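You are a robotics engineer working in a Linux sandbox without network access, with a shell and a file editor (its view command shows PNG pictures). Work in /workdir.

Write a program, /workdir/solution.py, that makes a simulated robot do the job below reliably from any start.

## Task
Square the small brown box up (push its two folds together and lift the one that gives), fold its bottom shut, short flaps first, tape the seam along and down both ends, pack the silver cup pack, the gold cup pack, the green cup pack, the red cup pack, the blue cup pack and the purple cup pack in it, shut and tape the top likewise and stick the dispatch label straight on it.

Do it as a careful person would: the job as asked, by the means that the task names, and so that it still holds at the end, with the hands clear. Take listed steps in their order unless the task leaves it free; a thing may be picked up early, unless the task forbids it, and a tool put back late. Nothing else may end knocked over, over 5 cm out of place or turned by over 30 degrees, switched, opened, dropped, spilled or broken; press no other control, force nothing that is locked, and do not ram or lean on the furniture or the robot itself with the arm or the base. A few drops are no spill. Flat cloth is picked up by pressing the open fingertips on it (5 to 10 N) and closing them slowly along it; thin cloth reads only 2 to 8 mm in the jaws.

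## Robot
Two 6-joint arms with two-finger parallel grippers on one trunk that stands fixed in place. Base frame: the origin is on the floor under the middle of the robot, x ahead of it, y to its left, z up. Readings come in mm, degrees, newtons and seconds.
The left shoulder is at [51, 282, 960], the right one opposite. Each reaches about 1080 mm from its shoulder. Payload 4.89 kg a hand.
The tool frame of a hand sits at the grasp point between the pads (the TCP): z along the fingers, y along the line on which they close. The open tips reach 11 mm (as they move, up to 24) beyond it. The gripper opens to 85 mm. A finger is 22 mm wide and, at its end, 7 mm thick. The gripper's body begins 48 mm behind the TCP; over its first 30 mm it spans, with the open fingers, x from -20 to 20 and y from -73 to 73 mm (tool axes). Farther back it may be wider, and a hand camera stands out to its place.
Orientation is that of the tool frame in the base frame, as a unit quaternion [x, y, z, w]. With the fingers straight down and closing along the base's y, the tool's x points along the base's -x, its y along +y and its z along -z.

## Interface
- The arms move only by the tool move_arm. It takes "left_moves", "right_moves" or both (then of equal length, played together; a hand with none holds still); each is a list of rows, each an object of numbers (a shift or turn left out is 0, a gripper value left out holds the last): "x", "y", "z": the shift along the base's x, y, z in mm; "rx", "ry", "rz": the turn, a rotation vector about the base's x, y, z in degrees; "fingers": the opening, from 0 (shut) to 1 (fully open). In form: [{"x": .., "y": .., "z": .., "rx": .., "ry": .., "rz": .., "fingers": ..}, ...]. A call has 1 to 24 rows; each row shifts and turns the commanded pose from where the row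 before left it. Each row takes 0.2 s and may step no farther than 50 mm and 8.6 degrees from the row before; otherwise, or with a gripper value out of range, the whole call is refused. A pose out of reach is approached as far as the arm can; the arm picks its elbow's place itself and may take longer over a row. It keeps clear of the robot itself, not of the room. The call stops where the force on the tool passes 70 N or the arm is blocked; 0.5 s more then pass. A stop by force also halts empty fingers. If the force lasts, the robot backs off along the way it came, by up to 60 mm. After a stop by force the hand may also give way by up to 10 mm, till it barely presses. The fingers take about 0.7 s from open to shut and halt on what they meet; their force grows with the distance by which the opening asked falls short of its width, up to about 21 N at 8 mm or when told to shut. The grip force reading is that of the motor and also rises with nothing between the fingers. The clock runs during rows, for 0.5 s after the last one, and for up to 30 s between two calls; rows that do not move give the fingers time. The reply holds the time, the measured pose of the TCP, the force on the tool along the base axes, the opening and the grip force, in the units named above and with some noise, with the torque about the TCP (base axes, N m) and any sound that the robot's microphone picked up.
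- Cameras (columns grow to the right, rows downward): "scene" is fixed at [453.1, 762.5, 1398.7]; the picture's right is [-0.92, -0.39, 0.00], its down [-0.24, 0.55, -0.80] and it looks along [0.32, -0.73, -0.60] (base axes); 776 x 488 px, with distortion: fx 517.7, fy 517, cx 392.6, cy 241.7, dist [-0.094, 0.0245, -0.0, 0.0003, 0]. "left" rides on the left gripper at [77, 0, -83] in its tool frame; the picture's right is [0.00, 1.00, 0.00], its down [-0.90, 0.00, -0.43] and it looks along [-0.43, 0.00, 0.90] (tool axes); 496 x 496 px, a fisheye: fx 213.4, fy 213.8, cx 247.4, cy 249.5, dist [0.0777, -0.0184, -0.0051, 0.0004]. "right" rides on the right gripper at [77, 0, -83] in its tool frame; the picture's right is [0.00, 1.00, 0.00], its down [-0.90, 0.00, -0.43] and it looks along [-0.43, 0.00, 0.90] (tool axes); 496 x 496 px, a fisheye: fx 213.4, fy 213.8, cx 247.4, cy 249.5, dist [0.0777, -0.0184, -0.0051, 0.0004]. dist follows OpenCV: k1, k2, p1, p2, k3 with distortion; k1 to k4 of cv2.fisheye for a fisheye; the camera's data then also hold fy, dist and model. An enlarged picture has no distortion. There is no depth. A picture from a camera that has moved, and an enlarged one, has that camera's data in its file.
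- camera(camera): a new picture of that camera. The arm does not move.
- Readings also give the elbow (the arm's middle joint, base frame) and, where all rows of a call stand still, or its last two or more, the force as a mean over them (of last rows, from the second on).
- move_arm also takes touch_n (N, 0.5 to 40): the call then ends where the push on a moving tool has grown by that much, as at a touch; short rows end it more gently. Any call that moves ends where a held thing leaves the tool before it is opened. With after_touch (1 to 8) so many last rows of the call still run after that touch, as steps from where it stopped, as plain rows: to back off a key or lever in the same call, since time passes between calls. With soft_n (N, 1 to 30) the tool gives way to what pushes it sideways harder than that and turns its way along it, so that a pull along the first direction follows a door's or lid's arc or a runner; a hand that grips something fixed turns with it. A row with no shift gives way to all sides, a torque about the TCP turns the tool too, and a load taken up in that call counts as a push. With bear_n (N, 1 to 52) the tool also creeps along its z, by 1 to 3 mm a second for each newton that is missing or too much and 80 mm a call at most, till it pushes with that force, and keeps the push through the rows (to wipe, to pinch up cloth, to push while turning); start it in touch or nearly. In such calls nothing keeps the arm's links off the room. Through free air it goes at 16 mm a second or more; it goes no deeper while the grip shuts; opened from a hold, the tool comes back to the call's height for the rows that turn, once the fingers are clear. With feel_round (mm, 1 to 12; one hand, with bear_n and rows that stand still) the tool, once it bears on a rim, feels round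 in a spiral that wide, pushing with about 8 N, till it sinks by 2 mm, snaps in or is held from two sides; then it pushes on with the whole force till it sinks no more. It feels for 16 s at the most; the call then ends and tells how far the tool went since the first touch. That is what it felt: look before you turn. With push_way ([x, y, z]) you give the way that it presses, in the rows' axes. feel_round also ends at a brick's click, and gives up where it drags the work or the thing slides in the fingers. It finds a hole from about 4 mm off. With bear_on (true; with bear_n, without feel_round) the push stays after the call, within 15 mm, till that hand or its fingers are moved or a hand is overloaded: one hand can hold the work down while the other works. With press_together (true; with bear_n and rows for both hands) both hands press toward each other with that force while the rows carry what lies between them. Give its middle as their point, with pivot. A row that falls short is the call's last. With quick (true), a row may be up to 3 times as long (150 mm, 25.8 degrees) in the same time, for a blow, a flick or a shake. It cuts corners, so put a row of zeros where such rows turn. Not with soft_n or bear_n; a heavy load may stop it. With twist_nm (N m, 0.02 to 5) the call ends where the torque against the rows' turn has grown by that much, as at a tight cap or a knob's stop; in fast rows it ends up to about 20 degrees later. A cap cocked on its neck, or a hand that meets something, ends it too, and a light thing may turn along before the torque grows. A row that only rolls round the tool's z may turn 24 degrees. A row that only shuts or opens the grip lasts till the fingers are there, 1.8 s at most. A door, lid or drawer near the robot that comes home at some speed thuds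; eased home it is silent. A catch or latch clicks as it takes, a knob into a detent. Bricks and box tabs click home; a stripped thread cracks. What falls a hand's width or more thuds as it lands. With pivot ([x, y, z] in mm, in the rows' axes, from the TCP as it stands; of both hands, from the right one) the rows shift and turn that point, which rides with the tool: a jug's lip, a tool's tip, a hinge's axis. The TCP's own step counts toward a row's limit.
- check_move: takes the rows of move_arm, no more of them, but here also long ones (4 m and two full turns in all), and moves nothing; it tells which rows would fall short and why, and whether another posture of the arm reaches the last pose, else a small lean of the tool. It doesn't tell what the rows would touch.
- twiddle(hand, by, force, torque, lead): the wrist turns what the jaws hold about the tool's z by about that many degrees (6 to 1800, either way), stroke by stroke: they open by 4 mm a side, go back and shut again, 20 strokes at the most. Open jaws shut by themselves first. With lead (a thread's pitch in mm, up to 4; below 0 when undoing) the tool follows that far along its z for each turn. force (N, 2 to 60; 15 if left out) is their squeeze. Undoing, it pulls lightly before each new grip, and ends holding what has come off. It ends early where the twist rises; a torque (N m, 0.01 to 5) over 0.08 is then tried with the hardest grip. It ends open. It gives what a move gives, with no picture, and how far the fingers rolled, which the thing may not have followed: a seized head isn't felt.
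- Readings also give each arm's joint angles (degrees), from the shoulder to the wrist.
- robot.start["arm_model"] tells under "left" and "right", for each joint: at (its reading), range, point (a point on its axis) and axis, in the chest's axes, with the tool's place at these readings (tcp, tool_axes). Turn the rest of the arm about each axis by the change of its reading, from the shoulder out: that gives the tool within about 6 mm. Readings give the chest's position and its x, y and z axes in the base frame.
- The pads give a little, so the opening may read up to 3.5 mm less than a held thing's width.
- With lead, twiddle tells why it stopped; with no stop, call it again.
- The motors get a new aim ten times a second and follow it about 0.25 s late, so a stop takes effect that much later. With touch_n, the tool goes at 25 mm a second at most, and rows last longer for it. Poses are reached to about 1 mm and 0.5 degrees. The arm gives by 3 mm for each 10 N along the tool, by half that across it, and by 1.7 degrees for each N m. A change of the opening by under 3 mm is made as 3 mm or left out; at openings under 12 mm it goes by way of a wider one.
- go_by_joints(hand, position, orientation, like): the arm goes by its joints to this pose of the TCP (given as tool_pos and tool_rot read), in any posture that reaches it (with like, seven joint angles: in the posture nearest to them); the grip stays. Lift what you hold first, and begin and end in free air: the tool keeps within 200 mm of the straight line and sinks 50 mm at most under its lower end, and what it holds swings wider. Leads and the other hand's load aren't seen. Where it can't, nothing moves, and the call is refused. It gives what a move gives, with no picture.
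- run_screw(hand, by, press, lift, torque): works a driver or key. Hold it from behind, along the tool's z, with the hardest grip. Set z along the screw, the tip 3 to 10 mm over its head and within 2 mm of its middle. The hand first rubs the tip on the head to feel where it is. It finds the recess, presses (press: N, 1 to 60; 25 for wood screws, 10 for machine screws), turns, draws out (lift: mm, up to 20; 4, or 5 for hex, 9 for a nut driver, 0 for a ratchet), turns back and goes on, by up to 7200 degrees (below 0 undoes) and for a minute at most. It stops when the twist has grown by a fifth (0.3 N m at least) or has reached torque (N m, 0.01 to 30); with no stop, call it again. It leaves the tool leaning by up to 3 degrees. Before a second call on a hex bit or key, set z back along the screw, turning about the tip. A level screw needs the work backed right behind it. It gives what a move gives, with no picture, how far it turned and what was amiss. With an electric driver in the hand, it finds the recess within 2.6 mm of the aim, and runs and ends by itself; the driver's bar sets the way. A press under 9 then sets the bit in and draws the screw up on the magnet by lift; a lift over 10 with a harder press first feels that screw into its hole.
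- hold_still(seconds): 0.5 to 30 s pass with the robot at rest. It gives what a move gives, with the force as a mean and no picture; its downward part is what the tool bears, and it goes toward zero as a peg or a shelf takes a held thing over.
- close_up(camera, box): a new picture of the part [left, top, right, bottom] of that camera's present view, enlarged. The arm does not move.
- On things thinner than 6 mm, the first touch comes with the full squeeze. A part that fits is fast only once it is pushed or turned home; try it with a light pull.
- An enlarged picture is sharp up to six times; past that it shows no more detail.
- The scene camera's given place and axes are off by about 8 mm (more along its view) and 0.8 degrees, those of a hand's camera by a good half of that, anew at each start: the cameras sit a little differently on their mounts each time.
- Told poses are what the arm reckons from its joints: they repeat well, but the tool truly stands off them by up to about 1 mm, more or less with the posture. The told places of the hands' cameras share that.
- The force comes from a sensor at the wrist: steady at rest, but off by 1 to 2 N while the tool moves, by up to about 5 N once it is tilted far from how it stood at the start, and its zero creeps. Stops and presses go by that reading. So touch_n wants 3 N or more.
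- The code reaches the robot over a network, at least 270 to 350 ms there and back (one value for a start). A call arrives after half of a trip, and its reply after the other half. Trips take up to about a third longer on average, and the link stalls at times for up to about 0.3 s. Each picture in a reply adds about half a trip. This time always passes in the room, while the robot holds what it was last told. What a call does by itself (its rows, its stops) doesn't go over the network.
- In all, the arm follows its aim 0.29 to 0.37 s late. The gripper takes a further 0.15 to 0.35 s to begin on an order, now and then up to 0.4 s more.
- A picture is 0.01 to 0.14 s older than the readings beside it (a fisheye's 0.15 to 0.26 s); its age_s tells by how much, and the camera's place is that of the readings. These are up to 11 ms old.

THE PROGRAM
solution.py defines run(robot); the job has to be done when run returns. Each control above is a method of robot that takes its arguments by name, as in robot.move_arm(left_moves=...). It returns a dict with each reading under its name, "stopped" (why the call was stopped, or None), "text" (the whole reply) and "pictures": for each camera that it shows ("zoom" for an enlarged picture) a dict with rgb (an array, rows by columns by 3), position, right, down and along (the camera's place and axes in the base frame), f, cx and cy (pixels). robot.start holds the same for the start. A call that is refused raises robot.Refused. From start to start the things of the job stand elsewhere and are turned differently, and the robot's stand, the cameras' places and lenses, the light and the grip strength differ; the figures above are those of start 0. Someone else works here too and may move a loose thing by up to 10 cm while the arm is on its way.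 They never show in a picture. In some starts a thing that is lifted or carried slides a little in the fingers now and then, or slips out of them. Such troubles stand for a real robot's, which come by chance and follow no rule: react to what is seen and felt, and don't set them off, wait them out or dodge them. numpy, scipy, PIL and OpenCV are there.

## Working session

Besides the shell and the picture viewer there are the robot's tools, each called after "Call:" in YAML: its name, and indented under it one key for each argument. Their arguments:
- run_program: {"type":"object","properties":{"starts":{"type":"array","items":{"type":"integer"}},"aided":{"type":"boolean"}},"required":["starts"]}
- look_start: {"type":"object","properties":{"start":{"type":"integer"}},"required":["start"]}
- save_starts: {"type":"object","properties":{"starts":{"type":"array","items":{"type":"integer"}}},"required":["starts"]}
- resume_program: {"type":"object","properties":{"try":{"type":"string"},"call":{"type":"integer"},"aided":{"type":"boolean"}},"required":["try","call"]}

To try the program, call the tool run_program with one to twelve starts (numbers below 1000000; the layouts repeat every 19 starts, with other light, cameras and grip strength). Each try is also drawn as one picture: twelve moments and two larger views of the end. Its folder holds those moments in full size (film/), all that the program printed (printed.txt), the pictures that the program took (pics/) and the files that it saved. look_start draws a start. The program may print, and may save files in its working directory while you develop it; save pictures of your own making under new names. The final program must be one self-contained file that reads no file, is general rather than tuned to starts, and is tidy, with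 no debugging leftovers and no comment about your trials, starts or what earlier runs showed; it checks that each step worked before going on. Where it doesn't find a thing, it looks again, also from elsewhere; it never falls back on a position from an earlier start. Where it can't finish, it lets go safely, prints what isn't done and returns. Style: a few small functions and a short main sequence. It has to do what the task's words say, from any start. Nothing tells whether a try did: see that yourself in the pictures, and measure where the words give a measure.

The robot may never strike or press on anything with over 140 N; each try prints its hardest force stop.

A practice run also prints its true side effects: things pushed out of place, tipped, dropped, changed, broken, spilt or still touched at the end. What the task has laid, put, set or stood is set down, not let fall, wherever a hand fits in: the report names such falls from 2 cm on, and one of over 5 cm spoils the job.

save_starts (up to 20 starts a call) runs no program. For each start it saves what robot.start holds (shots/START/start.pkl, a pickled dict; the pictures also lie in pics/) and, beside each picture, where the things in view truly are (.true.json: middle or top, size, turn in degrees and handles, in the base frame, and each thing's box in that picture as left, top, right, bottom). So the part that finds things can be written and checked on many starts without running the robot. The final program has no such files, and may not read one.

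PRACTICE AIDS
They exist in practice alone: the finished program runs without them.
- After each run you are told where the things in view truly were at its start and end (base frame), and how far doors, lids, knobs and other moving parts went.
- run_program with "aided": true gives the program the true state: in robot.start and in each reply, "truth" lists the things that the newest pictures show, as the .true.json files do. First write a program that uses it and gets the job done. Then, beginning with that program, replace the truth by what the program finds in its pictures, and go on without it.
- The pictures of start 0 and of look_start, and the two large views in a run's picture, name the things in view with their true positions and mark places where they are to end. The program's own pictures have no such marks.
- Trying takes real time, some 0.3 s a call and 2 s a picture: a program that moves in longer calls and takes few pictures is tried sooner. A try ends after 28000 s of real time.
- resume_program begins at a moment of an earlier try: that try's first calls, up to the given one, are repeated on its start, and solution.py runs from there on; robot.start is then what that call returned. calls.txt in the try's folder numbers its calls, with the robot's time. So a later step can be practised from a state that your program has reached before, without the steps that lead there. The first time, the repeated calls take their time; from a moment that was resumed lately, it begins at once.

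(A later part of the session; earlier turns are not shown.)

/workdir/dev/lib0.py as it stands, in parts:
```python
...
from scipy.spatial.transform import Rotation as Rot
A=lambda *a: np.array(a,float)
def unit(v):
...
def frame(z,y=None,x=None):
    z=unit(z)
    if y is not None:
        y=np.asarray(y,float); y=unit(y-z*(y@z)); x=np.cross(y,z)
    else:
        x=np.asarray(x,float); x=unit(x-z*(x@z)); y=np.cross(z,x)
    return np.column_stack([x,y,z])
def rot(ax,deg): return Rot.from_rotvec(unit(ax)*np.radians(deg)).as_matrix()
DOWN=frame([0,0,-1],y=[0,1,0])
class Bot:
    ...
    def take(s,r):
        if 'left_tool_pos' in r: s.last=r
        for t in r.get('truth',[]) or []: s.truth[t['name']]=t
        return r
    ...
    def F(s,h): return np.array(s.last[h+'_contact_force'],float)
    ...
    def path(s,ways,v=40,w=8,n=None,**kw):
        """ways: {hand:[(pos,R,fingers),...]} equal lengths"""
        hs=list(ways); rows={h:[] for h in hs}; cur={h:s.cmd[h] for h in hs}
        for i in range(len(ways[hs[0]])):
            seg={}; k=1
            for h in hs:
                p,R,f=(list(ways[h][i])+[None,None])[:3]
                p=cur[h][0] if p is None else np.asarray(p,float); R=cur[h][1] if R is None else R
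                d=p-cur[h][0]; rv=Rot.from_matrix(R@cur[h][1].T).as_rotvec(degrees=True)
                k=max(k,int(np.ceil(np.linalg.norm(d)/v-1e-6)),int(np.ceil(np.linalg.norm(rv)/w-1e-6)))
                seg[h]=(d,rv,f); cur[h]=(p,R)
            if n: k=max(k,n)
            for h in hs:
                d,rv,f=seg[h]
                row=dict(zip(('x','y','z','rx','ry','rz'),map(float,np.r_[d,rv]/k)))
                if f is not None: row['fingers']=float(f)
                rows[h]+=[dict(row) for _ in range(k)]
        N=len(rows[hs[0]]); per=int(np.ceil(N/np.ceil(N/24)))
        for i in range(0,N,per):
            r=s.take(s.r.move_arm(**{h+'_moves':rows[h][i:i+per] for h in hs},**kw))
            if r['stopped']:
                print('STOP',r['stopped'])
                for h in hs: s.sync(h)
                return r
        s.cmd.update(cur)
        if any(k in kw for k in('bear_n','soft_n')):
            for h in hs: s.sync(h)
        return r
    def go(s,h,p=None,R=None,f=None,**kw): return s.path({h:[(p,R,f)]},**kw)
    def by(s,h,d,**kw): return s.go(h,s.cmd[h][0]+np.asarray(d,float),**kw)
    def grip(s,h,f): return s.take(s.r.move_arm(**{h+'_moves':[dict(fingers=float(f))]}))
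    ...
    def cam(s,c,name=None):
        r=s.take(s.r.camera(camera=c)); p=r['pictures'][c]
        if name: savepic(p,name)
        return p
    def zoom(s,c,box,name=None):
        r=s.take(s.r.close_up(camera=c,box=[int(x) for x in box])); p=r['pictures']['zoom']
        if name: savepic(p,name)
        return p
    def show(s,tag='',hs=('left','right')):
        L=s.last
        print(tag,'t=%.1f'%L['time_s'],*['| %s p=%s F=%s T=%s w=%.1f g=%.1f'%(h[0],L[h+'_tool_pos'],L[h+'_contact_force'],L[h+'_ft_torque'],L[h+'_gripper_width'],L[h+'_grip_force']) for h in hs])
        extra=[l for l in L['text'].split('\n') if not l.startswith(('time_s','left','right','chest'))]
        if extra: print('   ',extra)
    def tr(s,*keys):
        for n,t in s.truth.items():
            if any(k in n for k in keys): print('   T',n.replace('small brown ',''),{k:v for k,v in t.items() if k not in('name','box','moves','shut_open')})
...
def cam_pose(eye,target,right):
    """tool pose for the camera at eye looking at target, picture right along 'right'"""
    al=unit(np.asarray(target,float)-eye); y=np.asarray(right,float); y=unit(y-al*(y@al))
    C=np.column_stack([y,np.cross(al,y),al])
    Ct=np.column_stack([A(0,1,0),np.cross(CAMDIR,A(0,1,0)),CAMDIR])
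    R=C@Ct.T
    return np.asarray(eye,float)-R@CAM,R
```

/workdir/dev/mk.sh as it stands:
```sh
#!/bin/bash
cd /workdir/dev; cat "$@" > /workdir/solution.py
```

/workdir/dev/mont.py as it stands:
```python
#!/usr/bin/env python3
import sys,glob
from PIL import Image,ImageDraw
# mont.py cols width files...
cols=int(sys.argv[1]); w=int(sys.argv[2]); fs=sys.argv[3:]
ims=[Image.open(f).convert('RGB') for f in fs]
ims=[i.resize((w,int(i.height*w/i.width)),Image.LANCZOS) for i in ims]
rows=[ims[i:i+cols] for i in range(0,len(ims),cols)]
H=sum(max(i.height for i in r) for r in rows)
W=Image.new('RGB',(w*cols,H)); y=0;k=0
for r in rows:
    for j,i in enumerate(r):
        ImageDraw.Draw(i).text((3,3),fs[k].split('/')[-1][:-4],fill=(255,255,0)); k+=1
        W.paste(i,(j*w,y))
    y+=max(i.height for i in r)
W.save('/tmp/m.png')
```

View /tmp/m.png

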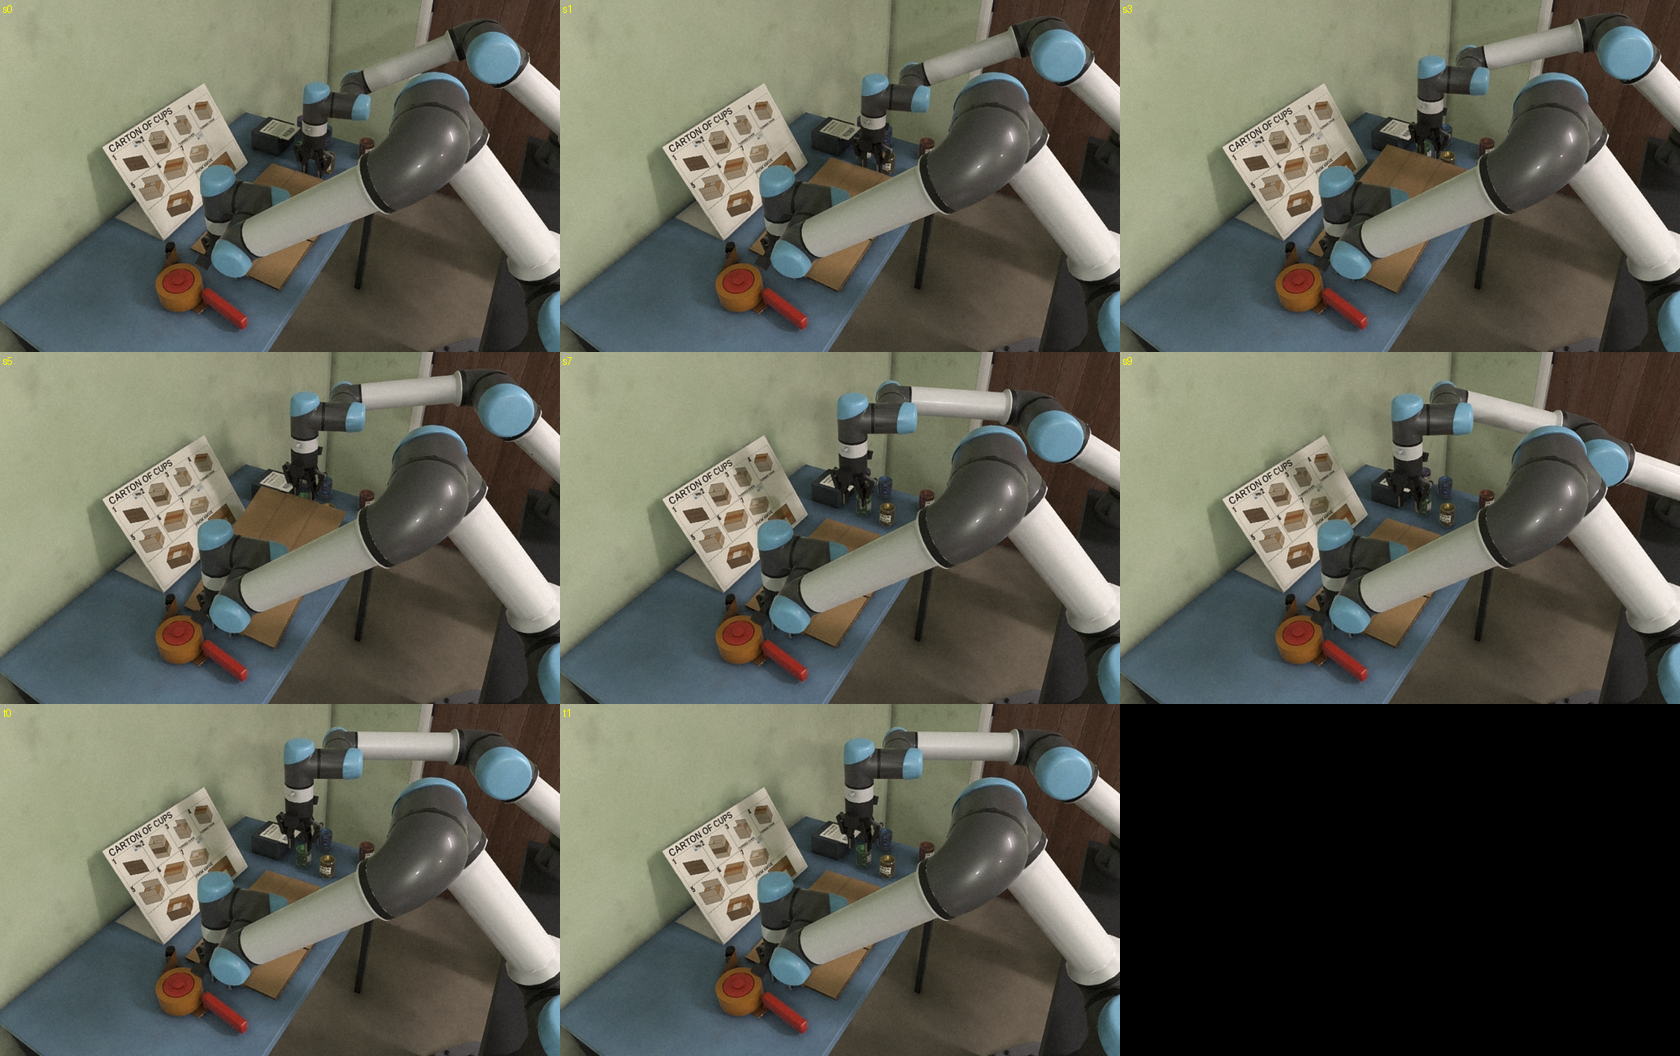

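```bash
cd /workdir/dev; python3 - <<'E'
s=open('lib0.py').read()
s=s.replace("A=lambda","LOG=open('log.txt','w')\ndef print(*a):\n    LOG.write(' '.join(str(x) for x in a)+'\\n'); LOG.flush()\nnp.set_printoptions(precision=1,suppress=True)\nA=lambda")
s=s.replace("print('STOP',r['stopped'])","print('STOP',r['stopped'][:110])")
s=s.replace("('time_s','left','right','chest')","('time_s','left','right','chest','stop')")
s=s.replace("""'| %s p=%s F=%s T=%s w=%.1f g=%.1f'%(h[0],L[h+'_tool_pos'],L[h+'_contact_force'],L[h+'_ft_torque'],L[h+'_gripper_width'],L[h+'_grip_force'])""","""('| %s p%s F%s T%s w%.1f'%(h[0],L[h+'_tool_pos'],L[h+'_contact_force'],L[h+'_ft_torque'],L[h+'_gripper_width'])).replace(', ',',')""")
s+='''
def angs(b):
    return ' '.join('%s=%.1f'%(''.join(w[0] for w in n.split()[3:]),t['now']) for n,t in sorted(b.truth.items()) if 'now' in t)
def snap(b,n,cam='scene',hs=('left','right'),box=None):
    b.truth={}
    if box: b.zoom(cam,box,n)
    else: b.cam(cam,n)
    b.show(n,hs); t=b.truth.get('small brown box inside',{}); u=b.truth.get('small brown box',{}); print('     ',angs(b),'| in',t.get('top'),t.get('yaw'),'| front',u.get('centre'),u.get('tilt'))
def still(b,s=0.5): return b.take(b.r.hold_still(seconds=s))
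'''
open('lib0.py','w').write(s)
E
cat > last.sh <<'E'
#!/bin/bash
cd /workdir/runs; ls -d [0-9]* | tail -1 | sed 's|^|/workdir/runs/|'
E
chmod +x last.sh
cat > e3.py <<'E'
def run(robot):
    b=Bot(robot)
    RL=frame([0,0,-1],y=[1,0,0]); RR=frame([0,0,-1],y=[-1,0,0])
    b.path({'left':[(A(765,440,900),RL,0.5)],'right':[(A(765,-34,900),RR,0.5)]})
    b.path({'left':[(A(765,440,764),RL,0.5)],'right':[(A(765,-34,764),RR,0.5)]}); b.show()
    b.by('left',[0,-8,0]); b.by('right',[0,5,0])
    for k in range(8):
        b.path({'left':[(b.cmd['left'][0]+[0,-2.5,0],)],'right':[(b.cmd['right'][0]+[0,2.5,0],)]},n=3); still(b)
        snap(b,'s%d'%k,'right')
        if b.F('left')[1]>40: break
    for k in range(10):
        b.by('right',[0,0.5,3],n=3); still(b)
        snap(b,'t%d'%k,'right')
E
./mk.sh lib0.py e3.py
```

```text
(no output)
```

Call:
run_program:
  starts: [1]
  aided: true

```text
start 1: the program ran to its end; ended at 69 s after 55 calls; force stops 0; side effects: cups carton right is still touched; cups carton back is still touched; cups carton left is still touched; picture: runs/005_start1/film.png
truly, at the start (base frame, mm): small brown box middle [765.0, 290.0, 742.0], turned -90.0 degrees; silver cup pack middle [615.0, -101.0, 774.0], turned -43.0 degrees; small brown box inside top [720.0, 290.0, 833.0], turned -90.0 degrees; gold cup pack middle [734.0, -74.0, 774.0], turned -174.0 degrees; green cup pack middle [830.0, -95.0, 774.0], turned -81.0 degrees; red cup pack middle [652.0, -217.0, 774.0], turned -124.0 degrees; blue cup pack middle [813.0, -228.0, 774.0], turned 87.0 degrees; purple cup pack middle [910.0, -250.0, 774.0], turned -121.0 degrees; dispatch label middle [940.0, -130.0, 815.0], turned -90.0 degrees; small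 brown box back bottom flap middle [669.0, 110.0, 752.0], turned to 0.0 degrees (shut 90.0, open 0.0); small brown box front bottom flap middle [669.0, 290.0, 742.0], turned to 0.0 degrees (shut 90.0, open 0.0); small brown box left bottom flap middle [673.0, 330.0, 749.0], turned to 0.0 degrees (shut 90.0, open 0.0); small brown box right bottom flap middle [673.0, 70.0, 745.0], turned to -0.0 degrees (shut 90.0, open 0.0); small brown box back wall middle [765.0, 110.0, 752.0], turned to 178.0 degrees (shut 90.0, open 0.0); small brown box left wall middle [765.0, 330.0, 749.0], turned to 2.0 degrees (shut 90.0, open 0.0); label feeder middle [966.0, -130.0, 777.0], turned -90.0 degrees
truly, at the end (base frame, mm): silver cup pack middle [615.0, -101.0, 774.0], turned -43.0 degrees; small brown box inside top [722.0, 293.0, 834.0], turned -90.0 degrees; gold cup pack middle [734.0, -76.0, 774.0], turned -174.0 degrees; green cup pack middle [830.0, -95.0, 774.0], turned -81.0 degrees; red cup pack middle [652.0, -217.0, 774.0], turned -124.0 degrees; blue cup pack middle [813.0, -228.0, 774.0], turned 87.0 degrees; purple cup pack middle [910.0, -250.0, 774.0], turned -121.0 degrees; dispatch label middle [940.0, -130.0, 815.0], turned -90.0 degrees; small brown box left wall middle [766.0, 335.0, 764.0], turned to 12.1 degrees (shut 90.0, open 0.0); small brown box right wall middle [767.0, 74.0, 761.0], turned to 12.1 degrees (shut 90.0, open 0.0); red tape gun middle [789.0, 542.0, 769.0], turned -10.0 degrees; small brown box left bottom flap middle [674.0, 335.0, 764.0], turned to 0.0 degrees (shut 90.0, open 0.0); small brown box left top flap middle [859.0, 336.0, 764.0], turned to 0.0 degrees (shut 90.0, open 0.0); small brown box right top flap middle [860.0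, 75.0, 761.0], turned to -0.0 degrees (shut 90.0, open 0.0); small brown box right bottom flap middle [675.0, 74.0, 761.0], turned to -0.0 degrees (shut 90.0, open 0.0); small brown box back wall middle [767.0, 117.0, 783.0], turned to 167.9 degrees (shut 90.0, open 0.0)
truly, parts that move: small brown box back bottom flap turns from 90 (shut) to 0 (open) degrees: 0 at the start, 0 to 0 on the way, 0 at the end; small brown box front bottom flap turns from 90 (shut) to 0 (open) degrees: 0 at the start, 0 to 0 on the way, 0 at the end; small brown box left bottom flap turns from 90 (shut) to 0 (open) degrees: 0 at the start, 0 to 0 on the way, 0 at the end; small brown box right bottom flap turns from 90 (shut) to 0 (open) degrees: -0 at the start, -0 to -0 on the way, -0 at the end; small brown box back wall turns from 90 (shut) to 0 (open) degrees: 178 at the start, 167.9 to 178 on the way, 167.9 at the end; small brown box left wall turns from 90 (shut) to 0 (open) degrees: 2 at the start, 2 to 12.1 on the way, 12.1 at the end; small brown box left top flap turns from 90 (shut) to 0 (open) degrees: 0 at the start, 0 to 0 on the way, 0 at the end; small brown box front top flap turns from 90 (shut) to 0 (open) degrees: 0 at the start, 0 to 0 on the way, 0 at the end
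```

```bash
cd $(/workdir/dev/last.sh); cat log.txt | cut -c1-250; /workdir/dev/mont.py 3 400 s0.png s7.png t9.png
```

```text
 t=6.1 | l p[764.8,440.0,763.9] F[-0.4,-0.1,0.3] T[0.03,-0.06,0.01] w42.0 | r p[764.8,-34.0,764.1] F[0.0,-0.3,-0.1] T[0.08,-0.03,0.02] w43.2
s0 t=11.5 | l p[765.2,432.7,764.3] F[-0.6,6.8,0.0] T[0.03,-0.09,-0.01] w42.0 | r p[765.2,-28.8,764.4] F[0.3,-6.8,-0.3] T[-0.04,0.02,0.07] w43.2
      bw=178.0 lbf=0.0 ltf=0.0 lw=2.0 rtf=-0.0 rw=2.0 | in [721.0, 292.0, 834.0] -90.0 | front [765.0, 292.0, 742.0] 0
s1 t=15.1 | l p[764.8,432.6,764.4] F[0.1,13.3,0.2] T[0.15,-0.03,-0.01] w42.0 | r p[765.5,-28.6,764.4] F[0.7,-12.4,0.6] T[-0.16,0.08,0.12] w43.2
      bw=178.0 lbf=0.0 ltf=0.0 lw=2.0 rtf=-0.0 rw=2.0 | in [721.0, 292.0, 834.0] -90.0 | front [765.0, 292.0, 742.0] 0
s2 t=18.6 | l p[764.8,432.5,764.7] F[-0.7,19.1,0.0] T[0.27,-0.13,-0.03] w42.0 | r p[765.6,-28.7,764.1] F[-0.1,-18.6,0.4] T[-0.23,-0.02,0.19] w43.2
      bw=178.0 lbf=0.0 ltf=0.0 lw=2.0 rtf=-0.0 rw=2.0 | in [721.0, 292.0, 834.0] -90.0 | front [765.0, 292.0, 742.0] 0
s3 t=22.1 | l p[765.4,432.5,765.1] F[-0.5,26.5,0.9] T[0.43,-0.04,-0.06] w42.0 | r p[766.2,-28.6,764.1] F[-0.4,-25.0,1.1] T[-0.33,-0.03,0.22] w43.2
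      bw=178.0 lbf=0.0 ltf=0.0 lw=2.0 rtf=-0.0 rw=2.0 | in [721.0, 292.0, 834.0] -90.0 | front [766.0, 292.0, 742.0] 0
s4 t=25.8 | l p[765.6,432.8,765.3] F[0.4,31.8,0.6] T[0.55,0.05,-0.07] w42.0 | r p[766.7,-27.9,764.1] F[0.5,-32.0,0.9] T[-0.41,0.07,0.24] w43.2
      bw=178.0 lbf=0.0 ltf=0.0 lw=2.0 rtf=-0.0 rw=2.0 | in [722.0, 292.0, 834.0] -90.0 | front [766.0, 292.0, 742.0] 0
s5 t=29.4 | l p[765.4,432.3,765.4] F[0.3,39.1,1.5] T[0.68,0.12,-0.08] w42.0 | r p[766.8,-27.9,764.0] F[0.3,-38.7,2.9] T[-0.47,0.16,0.3] w43.2
      bw=178.0 lbf=0.0 ltf=0.0 lw=2.0 rtf=-0.0 rw=2.0 | in [721.0, 292.0, 834.0] -90.0 | front [766.0, 292.0, 742.0] 0
s6 t=32.9 | l p[765.7,432.2,765.6] F[0.4,44.9,0.9] T[0.84,0.08,-0.12] w42.0 | r p[767.1,-27.7,763.9] F[0.3,-44.1,2.0] T[-0.52,0.07,0.34] w43.2
      bw=178.0 lbf=0.0 ltf=0.0 lw=2.0 rtf=-0.0 rw=2.0 | in [722.0, 292.0, 834.0] -90.0 | front [766.0, 292.0, 742.0] 0
t0 t=36.6 | l p[765.6,432.0,764.8] F[0.1,44.0,-0.9] T[0.88,-0.02,-0.11] w42.0 | r p[767.3,-28.0,765.7] F[-0.4,-43.9,-0.3] T[-0.61,-0.08,0.35] w43.2
      lbf=0.0 ltf=0.0 lw=2.3 rbf=-0.0 rtf=-0.0 rw=2.3 | in [722.0, 292.0, 834.0] -90.0 | front [766.0, 292.0, 742.0] 0
t1 t=40.2 | l p[765.6,432.3,764.8] F[0.1,45.2,-1.0] T[0.87,-0.02,-0.12] w42.0 | r p[766.9,-27.4,769.1] F[-0.1,-45.4,0.4] T[-0.61,-0.1,0.32] w43.2
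      lbf=0.0 ltf=0.0 lw=3.4 rbf=-0.0 rtf=-0.0 rw=3.4 | in [722.0, 292.0, 834.0] -90.0 | front [766.0, 292.0, 742.0] 0
t2 t=43.7 | l p[765.3,432.8,764.5] F[-0.2,45.7,-1.1] T[0.88,-0.05,-0.1] w42.0 | r p[767.5,-27.0,771.9] F[-0.3,-46.4,0.8] T[-0.63,-0.05,0.37] w43.2
      lbf=0.0 ltf=0.0 lw=4.3 rbf=-0.0 rtf=-0.0 rw=4.3 | in [722.0, 293.0, 834.0] -90.0 | front [766.0, 293.0, 742.0] 0
t3 t=47.2 | l p[765.3,432.8,764.5] F[0.0,45.8,-1.1] T[0.89,0.0,-0.08] w42.0 | r p[767.7,-26.7,775.2] F[-0.1,-46.1,1.3] T[-0.69,0.07,0.4] w43.2
      lbf=0.0 ltf=0.0 lw=5.3 rbf=-0.0 rtf=-0.0 rw=5.3 | in [722.0, 293.0, 834.0] -90.0 | front [766.0, 293.0, 742.0] 0
t4 t=50.8 | l p[765.4,433.2,764.6] F[0.0,46.7,-1.0] T[0.9,-0.01,-0.09] w42.0 | r p[767.8,-26.0,778.3] F[-0.4,-48.3,2.4] T[-0.61,0.04,0.37] w43.2
      lbf=0.0 ltf=0.0 lw=6.3 rbf=-0.0 rtf=-0.0 rw=6.3 | in [722.0, 293.0, 834.0] -90.0 | front [766.0, 293.0, 742.0] 0
t5 t=54.4 | l p[765.3,433.3,764.6] F[-0.4,47.1,-1.1] T[0.88,-0.08,-0.12] w42.0 | r p[767.7,-25.6,781.9] F[-1.1,-48.2,3.2] T[-0.74,-0.08,0.41] w43.2
      lbf=0.0 ltf=0.0 lw=7.6 rbf=-0.0 rtf=-0.0 rw=7.6 | in [722.0, 293.0, 834.0] -90.0 | front [766.0, 293.0, 742.0] 0
t6 t=58.0 | l p[765.2,433.5,764.8] F[-0.3,47.5,-1.2] T[0.87,-0.06,-0.1] w42.0 | r p[768.0,-24.8,785.6] F[-1.2,-48.5,4.0] T[-0.62,-0.19,0.42] w43.2
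      lbf=0.0 ltf=0.0 lw=8.7 rbf=-0.0 rtf=-0.0 rw=8.7 | in [722.0, 293.0, 834.0] -90.0 | front [766.0, 293.0, 742.0] 0
t7 t=61.6 | l p[765.3,433.7,764.9] F[-0.4,47.8,-1.2] T[0.86,-0.13,-0.12] w42.0 | r p[767.5,-24.2,789.1] F[-0.8,-47.8,5.0] T[-0.66,-0.12,0.37] w43.2
      lbf=0.0 ltf=0.0 lw=9.8 rbf=-0.0 rtf=-0.0 rw=9.8 | in [722.0, 293.0, 834.0] -90.0 | front [766.0, 293.0, 742.0] 0
t8 t=65.2 | l p[765.2,433.7,764.8] F[0.0,47.8,-1.3] T[0.84,-0.08,-0.09] w42.0 | r p[767.7,-23.8,792.8] F[0.0,-46.8,5.5] T[-0.74,0.09,0.36] w43.2
      lbf=0.0 ltf=0.0 lw=11.0 rbf=-0.0 rtf=-0.0 rw=11.0 | in [722.0, 293.0, 834.0] -90.0 | front [766.0, 293.0, 742.0] 0
t9 t=68.8 | l p[765.1,433.7,764.8] F[0.0,47.8,-1.6] T[0.86,0.0,-0.08] w42.0 | r p[768.0,-23.2,796.4] F[-0.5,-47.4,6.1] T[-0.71,0.02,0.36] w43.2
      lbf=0.0 ltf=0.0 lw=12.1 rbf=-0.0 rtf=-0.0 rw=12.1 | in [722.0, 293.0, 834.0] -90.0 | front [766.0, 293.0, 742.0] 0Traceback (most recent call last):
  File "/workdir/dev/mont.py", line 6, in <module>
    ims=[Image.open(f).convert('RGB') for f in fs]
         ~~~~~~~~~~^^^
    fp = builtins.open(filename, "rb")
FileNotFoundError: [Errno 2] No such file or directory: 's7.png'
```

```bash
cd /workdir/dev; cat > e4.py <<'E'
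def run(robot):
    b=Bot(robot)
    RL=frame([0,0,-1],y=[1,0,0]); RR=frame([0,0,-1],y=[-1,0,0])
    b.path({'left':[(A(765,440,900),RL,0.5)],'right':[(A(765,-34,900),RR,0.5)]})
    b.path({'left':[(A(765,440,764),RL,0.5)],'right':[(A(765,-34,764),RR,0.5)]})
    b.path({'left':[(A(765,422,764),)],'right':[(A(765,-21,764),)]},v=2); still(b); b.show()
    def arc(a,pre): 
        a=np.radians(a); return A(765,-29+pre+180*(1-np.cos(a))-3.6*np.sin(a),764+180*np.sin(a)-6.3)
    b.path({'right':[(arc(a,8),) for a in (4,6,8)]},v=2); snap(b,'s0')
    b.path({'right':[(arc(a,8-(a-8)/3),) for a in (12,16,20,24,28,32)],'left':[(A(765,422+i*1.5,764),) for i in range(1,7)]},v=4); still(b); snap(b,'s1')
    b.path({'right':[(arc(a,0),) for a in (36,40,45,50,55,60)]},v=5); still(b); snap(b,'s2')
    # lean left hand outward about its tip corner
    tip=A(765,420,742); Rn=rot([1,0,0],-25)
    b.go('left',tip+Rn@(b.cmd['left'][0]-tip)+[0,0,10],Rn@RL,v=5); still(b); snap(b,'s3')
    b.path({'right':[(arc(a,0),) for a in (65,70,75,80,85,90)]},v=5); still(b); snap(b,'s4')
    p=b.cmd['right'][0]
    b.by('right',[0,-60,0],v=5); still(b,2); snap(b,'s5')
    b.go('right',p,v=5)
    b.path({'right':[(arc(a,0),) for a in (95,100,105,110)]},v=5); still(b); snap(b,'s6')
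    b.go('right',p+[0,-60,0],v=5); still(b,2); snap(b,'s7')
E
./mk.sh lib0.py e4.py
```

```text
(no output)
```

Call:
run_program:
  starts: [1]
  aided: true

```text
start 1: the program ran to its end; ended at 66 s after 29 calls; force stops 0; side effects: none; picture: runs/006_start1/film.png
truly, at the start (base frame, mm): small brown box middle [765.0, 290.0, 742.0], turned -90.0 degrees; silver cup pack middle [615.0, -101.0, 774.0], turned -43.0 degrees; small brown box inside top [720.0, 290.0, 833.0], turned -90.0 degrees; gold cup pack middle [734.0, -74.0, 774.0], turned -174.0 degrees; green cup pack middle [830.0, -95.0, 774.0], turned -81.0 degrees; red cup pack middle [652.0, -217.0, 774.0], turned -124.0 degrees; blue cup pack middle [813.0, -228.0, 774.0], turned 87.0 degrees; purple cup pack middle [910.0, -250.0, 774.0], turned -121.0 degrees; dispatch label middle [940.0, -130.0, 815.0], turned -90.0 degrees; small brown box back bottom flap middle [669.0, 110.0, 752.0], turned to 0.0 degrees (shut 90.0, open 0.0); small brown box front bottom flap middle [669.0, 290.0, 742.0], turned to 0.0 degrees (shut 90.0, open 0.0); small brown box left bottom flap middle [673.0, 330.0, 749.0], turned to 0.0 degrees (shut 90.0, open 0.0); small brown box right bottom flap middle [673.0, 70.0, 745.0], turned to -0.0 degrees (shut 90.0, open 0.0); small brown box back wall middle [765.0, 110.0, 752.0], turned to 178.0 degrees (shut 90.0, open 0.0); small brown box left wall middle [765.0, 330.0, 749.0], turned to 2.0 degrees (shut 90.0, open 0.0); label feeder middle [966.0, -130.0, 777.0], turned -90.0 degrees
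truly, at the end (base frame, mm): small brown box middle [765.0, 291.0, 742.0], turned -90.0 degrees; silver cup pack middle [615.0, -101.0, 774.0], turned -43.0 degrees; small brown box inside top [720.0, 291.0, 833.0], turned -90.0 degrees; gold cup pack middle [734.0, -76.0, 774.0], turned -174.0 degrees; green cup pack middle [830.0, -95.0, 774.0], turned -81.0 degrees; red cup pack middle [652.0, -217.0, 774.0], turned -124.0 degrees; blue cup pack middle [813.0, -228.0, 774.0], turned 87.0 degrees; purple cup pack middle [910.0, -250.0, 774.0], turned -121.0 degrees; dispatch label middle [940.0, -130.0, 815.0], turned -90.0 degrees; small brown box left wall middle [765.0, 340.0, 785.0], turned to 25.7 degrees (shut 90.0, open 0.0); red tape gun middle [789.0, 542.0, 769.0], turned -10.0 degrees; small brown box left bottom flap middle [673.0, 341.0, 785.0], turned to 0.0 degrees (shut 90.0, open 0.0); small brown box left top flap middle [857.0, 340.0, 785.0], turned to 0.0 degrees (shut 90.0, open 0.0); small brown box back wall middle [764.0, 129.0, 824.0], turned to 154.3 degrees (shut 90.0, open 0.0); small brown box right wall middle [764.0, 79.0, 781.0], turned to 25.7 degrees (shut 90.0, open 0.0); small brown box front bottom flap middle [669.0, 291.0, 743.0], turned to 1.0 degrees (shut 90.0, open 0.0)
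truly, parts that move: small brown box back bottom flap turns from 90 (shut) to 0 (open) degrees: 0 at the start, 0 to 0 on the way, 0 at the end; small brown box front bottom flap turns from 90 (shut) to 0 (open) degrees: 0 at the start, 0 to 1 on the way, 1 at the end; small brown box left bottom flap turns from 90 (shut) to 0 (open) degrees: 0 at the start, 0 to 0 on the way, 0 at the end; small brown box right bottom flap turns from 90 (shut) to 0 (open) degrees: -0 at the start, -0 to -0 on the way, -0 at the end; small brown box back wall turns from 90 (shut) to 0 (open) degrees: 178 at the start, 89.9 to 178 on the way, 154.3 at the end; small brown box left wall turns from 90 (shut) to 0 (open) degrees: 2 at the start, 2 to 90.1 on the way, 25.7 at the end; small brown box left top flap turns from 90 (shut) to 0 (open) degrees: 0 at the start, 0 to 0 on the way, 0 at the end; small brown box back top flap turns from 90 (shut) to 0 (open) degrees: 0 at the start, 0 to 0 on the way, 0 at the end
```

```bash
cd $(/workdir/dev/last.sh); cat log.txt | cut -c1-250; /workdir/dev/mont.py 3 500 s[2-7].png
```

```text
 t=10.2 | l p[765.5,431.7,765.3] F[-0.3,22.9,0.7] T[0.41,-0.11,-0.08] w42.0 | r p[765.8,-29.4,764.4] F[0.3,-22.6,1.1] T[-0.32,-0.06,0.19] w43.2
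s0 t=13.6 | l p[765.3,431.6,764.7] F[-0.6,22.7,-0.2] T[0.39,-0.07,-0.06] w42.0 | r p[766.0,-28.0,782.6] F[0.2,-22.2,0.4] T[-0.4,0.03,0.16] w43.2
      bbf=0.0 btf=0.0 bw=172.3 lbf=0.0 ltf=0.0 lw=7.7 rbf=-0.0 | in [721.0, 291.0, 833.0] -90.0 | front None None
s1 t=21.1 | l p[765.1,433.4,764.1] F[-0.8,3.5,-0.1] T[0.05,-0.11,0.0] w42.0 | r p[765.4,-4.4,853.7] F[0.0,-4.0,-0.6] T[-0.04,0.01,0.03] w43.2
      bbf=0.0 btf=0.0 bw=148.2 lbf=0.0 ltf=0.0 lw=31.8 rbf=-0.0 | in [721.0, 291.0, 834.0] -90.0 | front None None
s2 t=28.5 | l p[765.3,433.4,763.5] F[-0.7,3.9,-1.5] T[0.01,-0.13,-0.01] w42.0 | r p[765.0,57.4,915.2] F[0.5,-3.1,1.4] T[0.0,-0.03,0.05] w43.2
      bbf=0.0 btf=0.0 bw=119.4 lbf=0.0 ltf=0.0 lw=60.6 rbf=-0.0 | in [721.0, 290.0, 834.0] -90.0 | front None None
s3 t=32.4 | l p[765.0,441.1,767.3] F[-0.5,0.5,-1.5] T[0.11,-0.08,0.05] w42.0 | r p[764.9,58.0,914.6] F[0.3,-1.7,-0.8] T[0.04,0.01,0.05] w43.2
      btf=0.0 bw=117.5 lbf=0.0 ltf=0.0 lw=62.5 rbf=-0.0 | in [720.0, 287.0, 838.0] -90.0 | front [765.0, 290.0, 746.0] 2
s4 t=41.0 | l p[765.0,440.9,767.3] F[-0.3,0.6,-1.9] T[0.05,-0.04,0.01] w42.0 | r p[763.9,138.4,937.5] F[0.1,-1.4,-0.2] T[0.04,-0.04,0.01] w43.2
      bbf=0.0 btf=0.0 bw=89.9 lbf=0.0 ltf=0.0 lw=90.1 rbf=-0.0 | in [720.0, 286.0, 838.0] -90.0 | front None None
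s5 t=48.1 | l p[765.0,440.8,767.6] F[-0.2,-0.6,-0.2] T[0.05,-0.04,0.0] w42.0 | r p[763.4,78.5,937.0] F[-0.3,0.6,-1.1] T[-0.05,-0.07,0.04] w43.2
      bbf=0.0 btf=0.0 bw=154.3 lbf=0.0 ltf=0.0 lw=25.7 | in [720.0, 291.0, 833.0] -90.0 | front [765.0, 291.0, 742.0] 0
s6 t=55.1 | l p[765.0,440.8,767.6] F[-0.2,-0.7,-0.2] T[0.07,-0.04,-0.01] w42.0 | r p[761.5,145.2,936.2] F[0.1,-0.4,-0.6] T[0.08,-0.02,0.02] w43.2
      bbf=0.0 btf=0.0 bw=154.3 lbf=0.0 ltf=0.0 lw=25.7 | in [720.0, 291.0, 833.0] -90.0 | front [765.0, 291.0, 742.0] 0
s7 t=65.8 | l p[765.0,440.8,767.6] F[-0.1,-0.8,-0.2] T[0.07,-0.03,-0.01] w42.0 | r p[761.4,22.8,945.9] F[0.2,-0.1,-0.2] T[0.03,0.01,0.0] w43.2
      bw=154.3 fbf=1.0 ftf=0.2 lbf=0.0 ltf=0.0 lw=25.7 | in [720.0, 291.0, 833.0] -90.0 | front [765.0, 291.0, 742.0] 0
```

View /tmp/m.png

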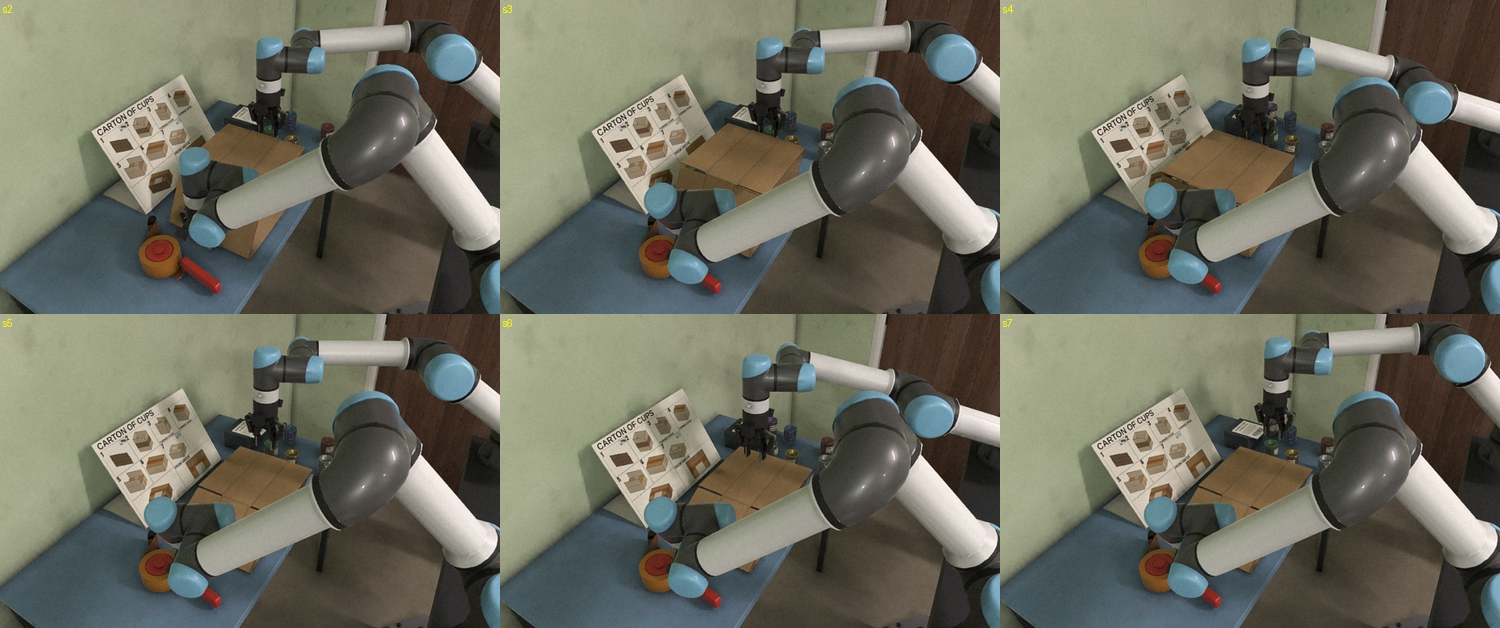

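```bash
cd /workdir/dev
cat > vis.py <<'E'
import numpy as np,json,cv2
from PIL import Image
def load(n):
    p=json.load(open(n+'.json')); p['rgb']=np.array(Image.open(n+'.png').convert('RGB'))
    for k in('position','right','down','along'): p[k]=np.array(p[k],float)
    return p
def axes(p): return np.array([p['right'],p['down'],p['along']])
def project(p,X):
    X=np.asarray(X,float); c=(X-p['position'])@axes(p).T
    m=p.get('model'); r=np.hypot(c[...,0],c[...,1])+1e-9
    if m=='fisheye':
        t=np.arctan2(r,c[...,2]); k=p['dist']; s=t*(1+k[0]*t**2+k[1]*t**4+k[2]*t**6+k[3]*t**8)/r
    elif m=='radial':
        q=(r/c[...,2])**2; k=p['dist']; s=(1+k[0]*q+k[1]*q*q)/c[...,2]
    else: s=1/c[...,2]
    return np.stack([p['cx']+p['f']*s*c[...,0],p['cy']+p.get('fy',p['f'])*s*c[...,1]],-1)
def ray(p,uv):
    uv=np.asarray(uv,float); x=(uv[...,0]-p['cx'])/p['f']; y=(uv[...,1]-p['cy'])/p.get('fy',p['f']); m=p.get('model'); r=np.hypot(x,y)+1e-9
    if m=='fisheye':
        k=p['dist']; t=r.copy()
        for _ in range(12): t=r/(1+k[0]*t**2+k[1]*t**4+k[2]*t**6+k[3]*t**8)
        d=np.stack([x/r*np.sin(t),y/r*np.sin(t),np.cos(t)],-1)
    else:
        s=np.ones_like(r)
        if m=='radial':
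            k=p['dist']
            for _ in range(12): q=(r*s)**2; s=1/(1+k[0]*q+k[1]*q*q)
        d=np.stack([x*s,y*s,np.ones_like(x)],-1)
    return d@axes(p)
def onz(p,uv,z):
    d=ray(p,uv); return p['position']+d*((z-p['position'][2])/d[...,2])[...,None]
def tri(obs):
    Aa=np.zeros((3,3));b=np.zeros(3)
    for p,uv in obs:
        d=ray(p,uv); d/=np.linalg.norm(d); Mm=np.eye(3)-np.outer(d,d); Aa+=Mm; b+=Mm@p['position']
    return np.linalg.solve(Aa,b)
def ortho(p,x0,x1,y0,y1,z,s=2,grid=50):
    """top view, up=+x, left=+y"""
    xs=np.arange(x1,x0,-1/s); ys=np.arange(y1,y0,-1/s)
    X=np.stack([*np.meshgrid(xs,ys,indexing='ij'),np.full((len(xs),len(ys)),z)],-1)
    uv=project(p,X).astype(np.float32); im=cv2.remap(p['rgb'],uv[...,0],uv[...,1],cv2.INTER_CUBIC)
    if grid:
        o=im.copy()
        for x in range(int(np.ceil(x0/grid))*grid,int(x1),grid): r=int((x1-x)*s); cv2.line(o,(0,r),(9999,r),(255,255,255)); cv2.putText(im,str(x),(0,r),0,.4,(255,255,0))
        for y in range(int(np.ceil(y0/grid))*grid,int(y1),grid): c=int((y1-y)*s); cv2.line(o,(c,0),(c,9999),(255,255,255)); cv2.putText(im,str(y),(c,12),0,.4,(255,255,0))
        im=cv2.addWeighted(im,.8,o,.2,0)
    return im
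E
cat > e5.py <<'E'
def run(robot):
    b=Bot(robot)
    b.go('left',A(780,480,1000),DOWN)
    for i,(eye,tg,right) in enumerate([(A(790,530,1000),A(820,530,770),[0,1,0]),(A(840,490,920),A(900,500,770),[0,1,0]),(A(800,610,900),A(900,510,770),[1,1,0])]):
        p,R=cam_pose(eye,tg,right)
        b.go('left',p,R); b.show(); b.cam('left','gun%d'%i); b.zoom('left',[160,150,340,330] if i else [100,60,400,360],'gunz%d'%i)
    b.go('left',A(780,541,1000),DOWN)
    Rg=rot([0,0,1],-10)@DOWN
    b.go('left',A(735,534,850),Rg); b.go('left',A(735,534,772),v=15); b.cam('left','g0')
    b.grip('left',0); still(b); b.show('grip'); b.cam('left','g1')
    b.by('left',[0,0,10],v=3); still(b); b.show('lift');b.tr('gun')
    b.by('left',[0,0,80],v=10); still(b); b.show('lift'); b.cam('left','g2');b.tr('gun')
    still(b,5); b.cam('scene','g3');b.tr('gun'); b.show()
E
./mk.sh lib0.py e5.py
```

```text
(no output)
```

Call:
run_program:
  starts: [1]
  aided: true

```text
start 1: the program ran to its end; ended at 38 s after 24 calls; force stops 0; side effects: cups tape gun is still touched; picture: runs/007_start1/film.png
truly, at the start (base frame, mm): small brown box middle [765.0, 290.0, 742.0], turned -90.0 degrees; silver cup pack middle [615.0, -101.0, 774.0], turned -43.0 degrees; small brown box inside top [720.0, 290.0, 833.0], turned -90.0 degrees; gold cup pack middle [734.0, -74.0, 774.0], turned -174.0 degrees; green cup pack middle [830.0, -95.0, 774.0], turned -81.0 degrees; red cup pack middle [652.0, -217.0, 774.0], turned -124.0 degrees; blue cup pack middle [813.0, -228.0, 774.0], turned 87.0 degrees; purple cup pack middle [910.0, -250.0, 774.0], turned -121.0 degrees; dispatch label middle [940.0, -130.0, 815.0], turned -90.0 degrees; small brown box back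 bottom flap middle [669.0, 110.0, 752.0], turned to 0.0 degrees (shut 90.0, open 0.0); small brown box front bottom flap middle [669.0, 290.0, 742.0], turned to 0.0 degrees (shut 90.0, open 0.0); small brown box left bottom flap middle [673.0, 330.0, 749.0], turned to 0.0 degrees (shut 90.0, open 0.0); small brown box right bottom flap middle [673.0, 70.0, 745.0], turned to -0.0 degrees (shut 90.0, open 0.0); small brown box back wall middle [765.0, 110.0, 752.0], turned to 178.0 degrees (shut 90.0, open 0.0); small brown box left wall middle [765.0, 330.0, 749.0], turned to 2.0 degrees (shut 90.0, open 0.0); label feeder middle [966.0, -130.0, 777.0], turned -90.0 degrees
truly, at the end (base frame, mm): small brown box middle [765.0, 290.0, 742.0], turned -90.0 degrees; silver cup pack middle [615.0, -101.0, 774.0], turned -43.0 degrees; small brown box inside top [720.0, 290.0, 833.0], turned -90.0 degrees; gold cup pack middle [734.0, -74.0, 774.0], turned -174.0 degrees; green cup pack middle [830.0, -95.0, 774.0], turned -81.0 degrees; red cup pack middle [652.0, -217.0, 774.0], turned -124.0 degrees; blue cup pack middle [813.0, -228.0, 774.0], turned 87.0 degrees; purple cup pack middle [910.0, -250.0, 774.0], turned -121.0 degrees; dispatch label middle [940.0, -130.0, 815.0], turned -90.0 degrees; red tape gun middle [792.0, 541.0, 836.0], turned -10.0 degrees; small brown box left wall middle [765.0, 330.0, 749.0], turned to 2.0 degrees (shut 90.0, open 0.0); small brown box left bottom flap middle [673.0, 330.0, 749.0], turned to 0.0 degrees (shut 90.0, open 0.0); small brown box left top flap middle [857.0, 330.0, 749.0], turned to 0.0 degrees (shut 90.0, open 0.0); small brown box front bottom flap middle [669.0, 290.0, 742.0], turned to 0.0 degrees (shut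 90.0, open 0.0); small brown box front top flap middle [861.0, 290.0, 742.0], turned to 0.0 degrees (shut 90.0, open 0.0); label feeder middle [966.0, -130.0, 777.0], turned -90.0 degrees
truly, parts that move: small brown box back bottom flap turns from 90 (shut) to 0 (open) degrees: 0 at the start, 0 to 0 on the way, 0 at the end; small brown box front bottom flap turns from 90 (shut) to 0 (open) degrees: 0 at the start, 0 to 0 on the way, 0 at the end; small brown box left bottom flap turns from 90 (shut) to 0 (open) degrees: 0 at the start, 0 to 0 on the way, 0 at the end; small brown box right bottom flap turns from 90 (shut) to 0 (open) degrees: -0 at the start, -0 to -0 on the way, -0 at the end; small brown box back wall turns from 90 (shut) to 0 (open) degrees: 178 at the start, 178 to 178 on the way, 178 at the end; small brown box left wall turns from 90 (shut) to 0 (open) degrees: 2 at the start, 2 to 2 on the way, 2 at the end; small brown box left top flap turns from 90 (shut) to 0 (open) degrees: 0 at the start, 0 to 0 on the way, 0 at the end; small brown box front top flap turns from 90 (shut) to 0 (open) degrees: 0 at the start, 0 to 0 on the way, 0 at the end
```

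```bash
cd $(/workdir/dev/last.sh); cat log.txt | cut -c1-200; PYTHONPATH=/workdir/dev python3 -c "
from vis import *
Image.fromarray(ortho(load('gunz0'),610,970,440,640,795,2.5,20)).save('o.png')
"; /workdir/dev/mont.py 3 500 o.png gunz1.png gunz2.png g1.png g2.png g3.png
```

```text
 t=4.5 | l p[837.6,529.7,897.5] F[-0.4,0.1,-0.6] T[-0.04,-0.06,0.01] w85.3 | r p[652.3,-271.5,1029.1] F[0.1,-0.1,-0.2] T[0.01,0.01,0.03] w85.3
 t=7.4 | l p[910.9,496.4,832.6] F[-0.8,0.2,-0.2] T[-0.05,-0.13,0.0] w85.3 | r p[652.2,-271.7,1029.1] F[0.0,-0.2,-1.1] T[0.03,-0.03,0.02] w85.3
 t=11.1 | l p[872.6,537.5,852.8] F[-0.8,-0.8,-0.6] T[0.07,-0.11,0.05] w85.3 | r p[652.2,-271.3,1029.2] F[-0.1,-0.4,-0.6] T[0.1,-0.04,0.0] w85.3
grip t=22.9 | l p[735.2,533.6,772.0] F[-1.0,0.1,0.6] T[-0.15,-0.29,0.04] w22.0 | r p[652.2,-271.6,1029.1] F[0.0,-0.1,-0.7] T[0.03,-0.01,0.03] w85.3
lift t=26.8 | l p[735.0,533.6,782.0] F[-0.5,-0.2,-4.7] T[-0.01,0.25,-0.02] w22.0 | r p[652.3,-271.5,1029.0] F[0.3,-0.4,-0.5] T[0.07,0.03,0.02] w85.3
   T red tape gun {'centre': [789.0, 541.0, 777.0], 'size': [307.0, 125.0, 58.0], 'yaw': -10.0, 'tilt': 2, 'foot_top_z': [742.0, 812.0], 'handles': [[694.0, 540.0, 780.0]]}
lift t=30.7 | l p[734.8,533.7,863.3] F[-1.1,0.4,-2.3] T[-0.22,-0.04,-0.04] w22.0 | r p[652.2,-271.5,1029.1] F[-0.1,-0.3,-0.5] T[0.07,-0.02,0.03] w85.3
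   T red tape gun {'centre': [792.0, 541.0, 836.0], 'size': [307.0, 125.0, 58.0], 'yaw': -10.0, 'tilt': 29, 'foot_top_z': [735.0, 937.0], 'handles': [[708.0, 538.0, 882.0]]}
   T red tape gun {'centre': [792.0, 541.0, 836.0], 'size': [307.0, 125.0, 58.0], 'yaw': -10.0, 'tilt': 29, 'foot_top_z': [735.0, 937.0], 'handles': [[708.0, 538.0, 882.0]]}
 t=37.2 | l p[734.8,533.7,863.2] F[-0.9,0.3,-2.8] T[-0.18,-0.07,0.0] w22.0 | r p[652.2,-271.5,1029.1] F[-0.1,-0.6,-0.5] T[0.11,-0.03,0.03] w85.3Traceback (most recent call last):
  File "<string>", line 2, in <module>
    from vis import *
  File "/workdir/dev/vis.py", line 1, in <module>
    import numpy as np,json,cv2
ModuleNotFoundError: No module named 'cv2'
Traceback (most recent call last):
  File "/workdir/dev/mont.py", line 6, in <module>
    ims=[Image.open(f).convert('RGB') for f in fs]
         ~~~~~~~~~~^^^
FileNotFoundError: [Errno 2] No such file or directory: 'o.png'
```

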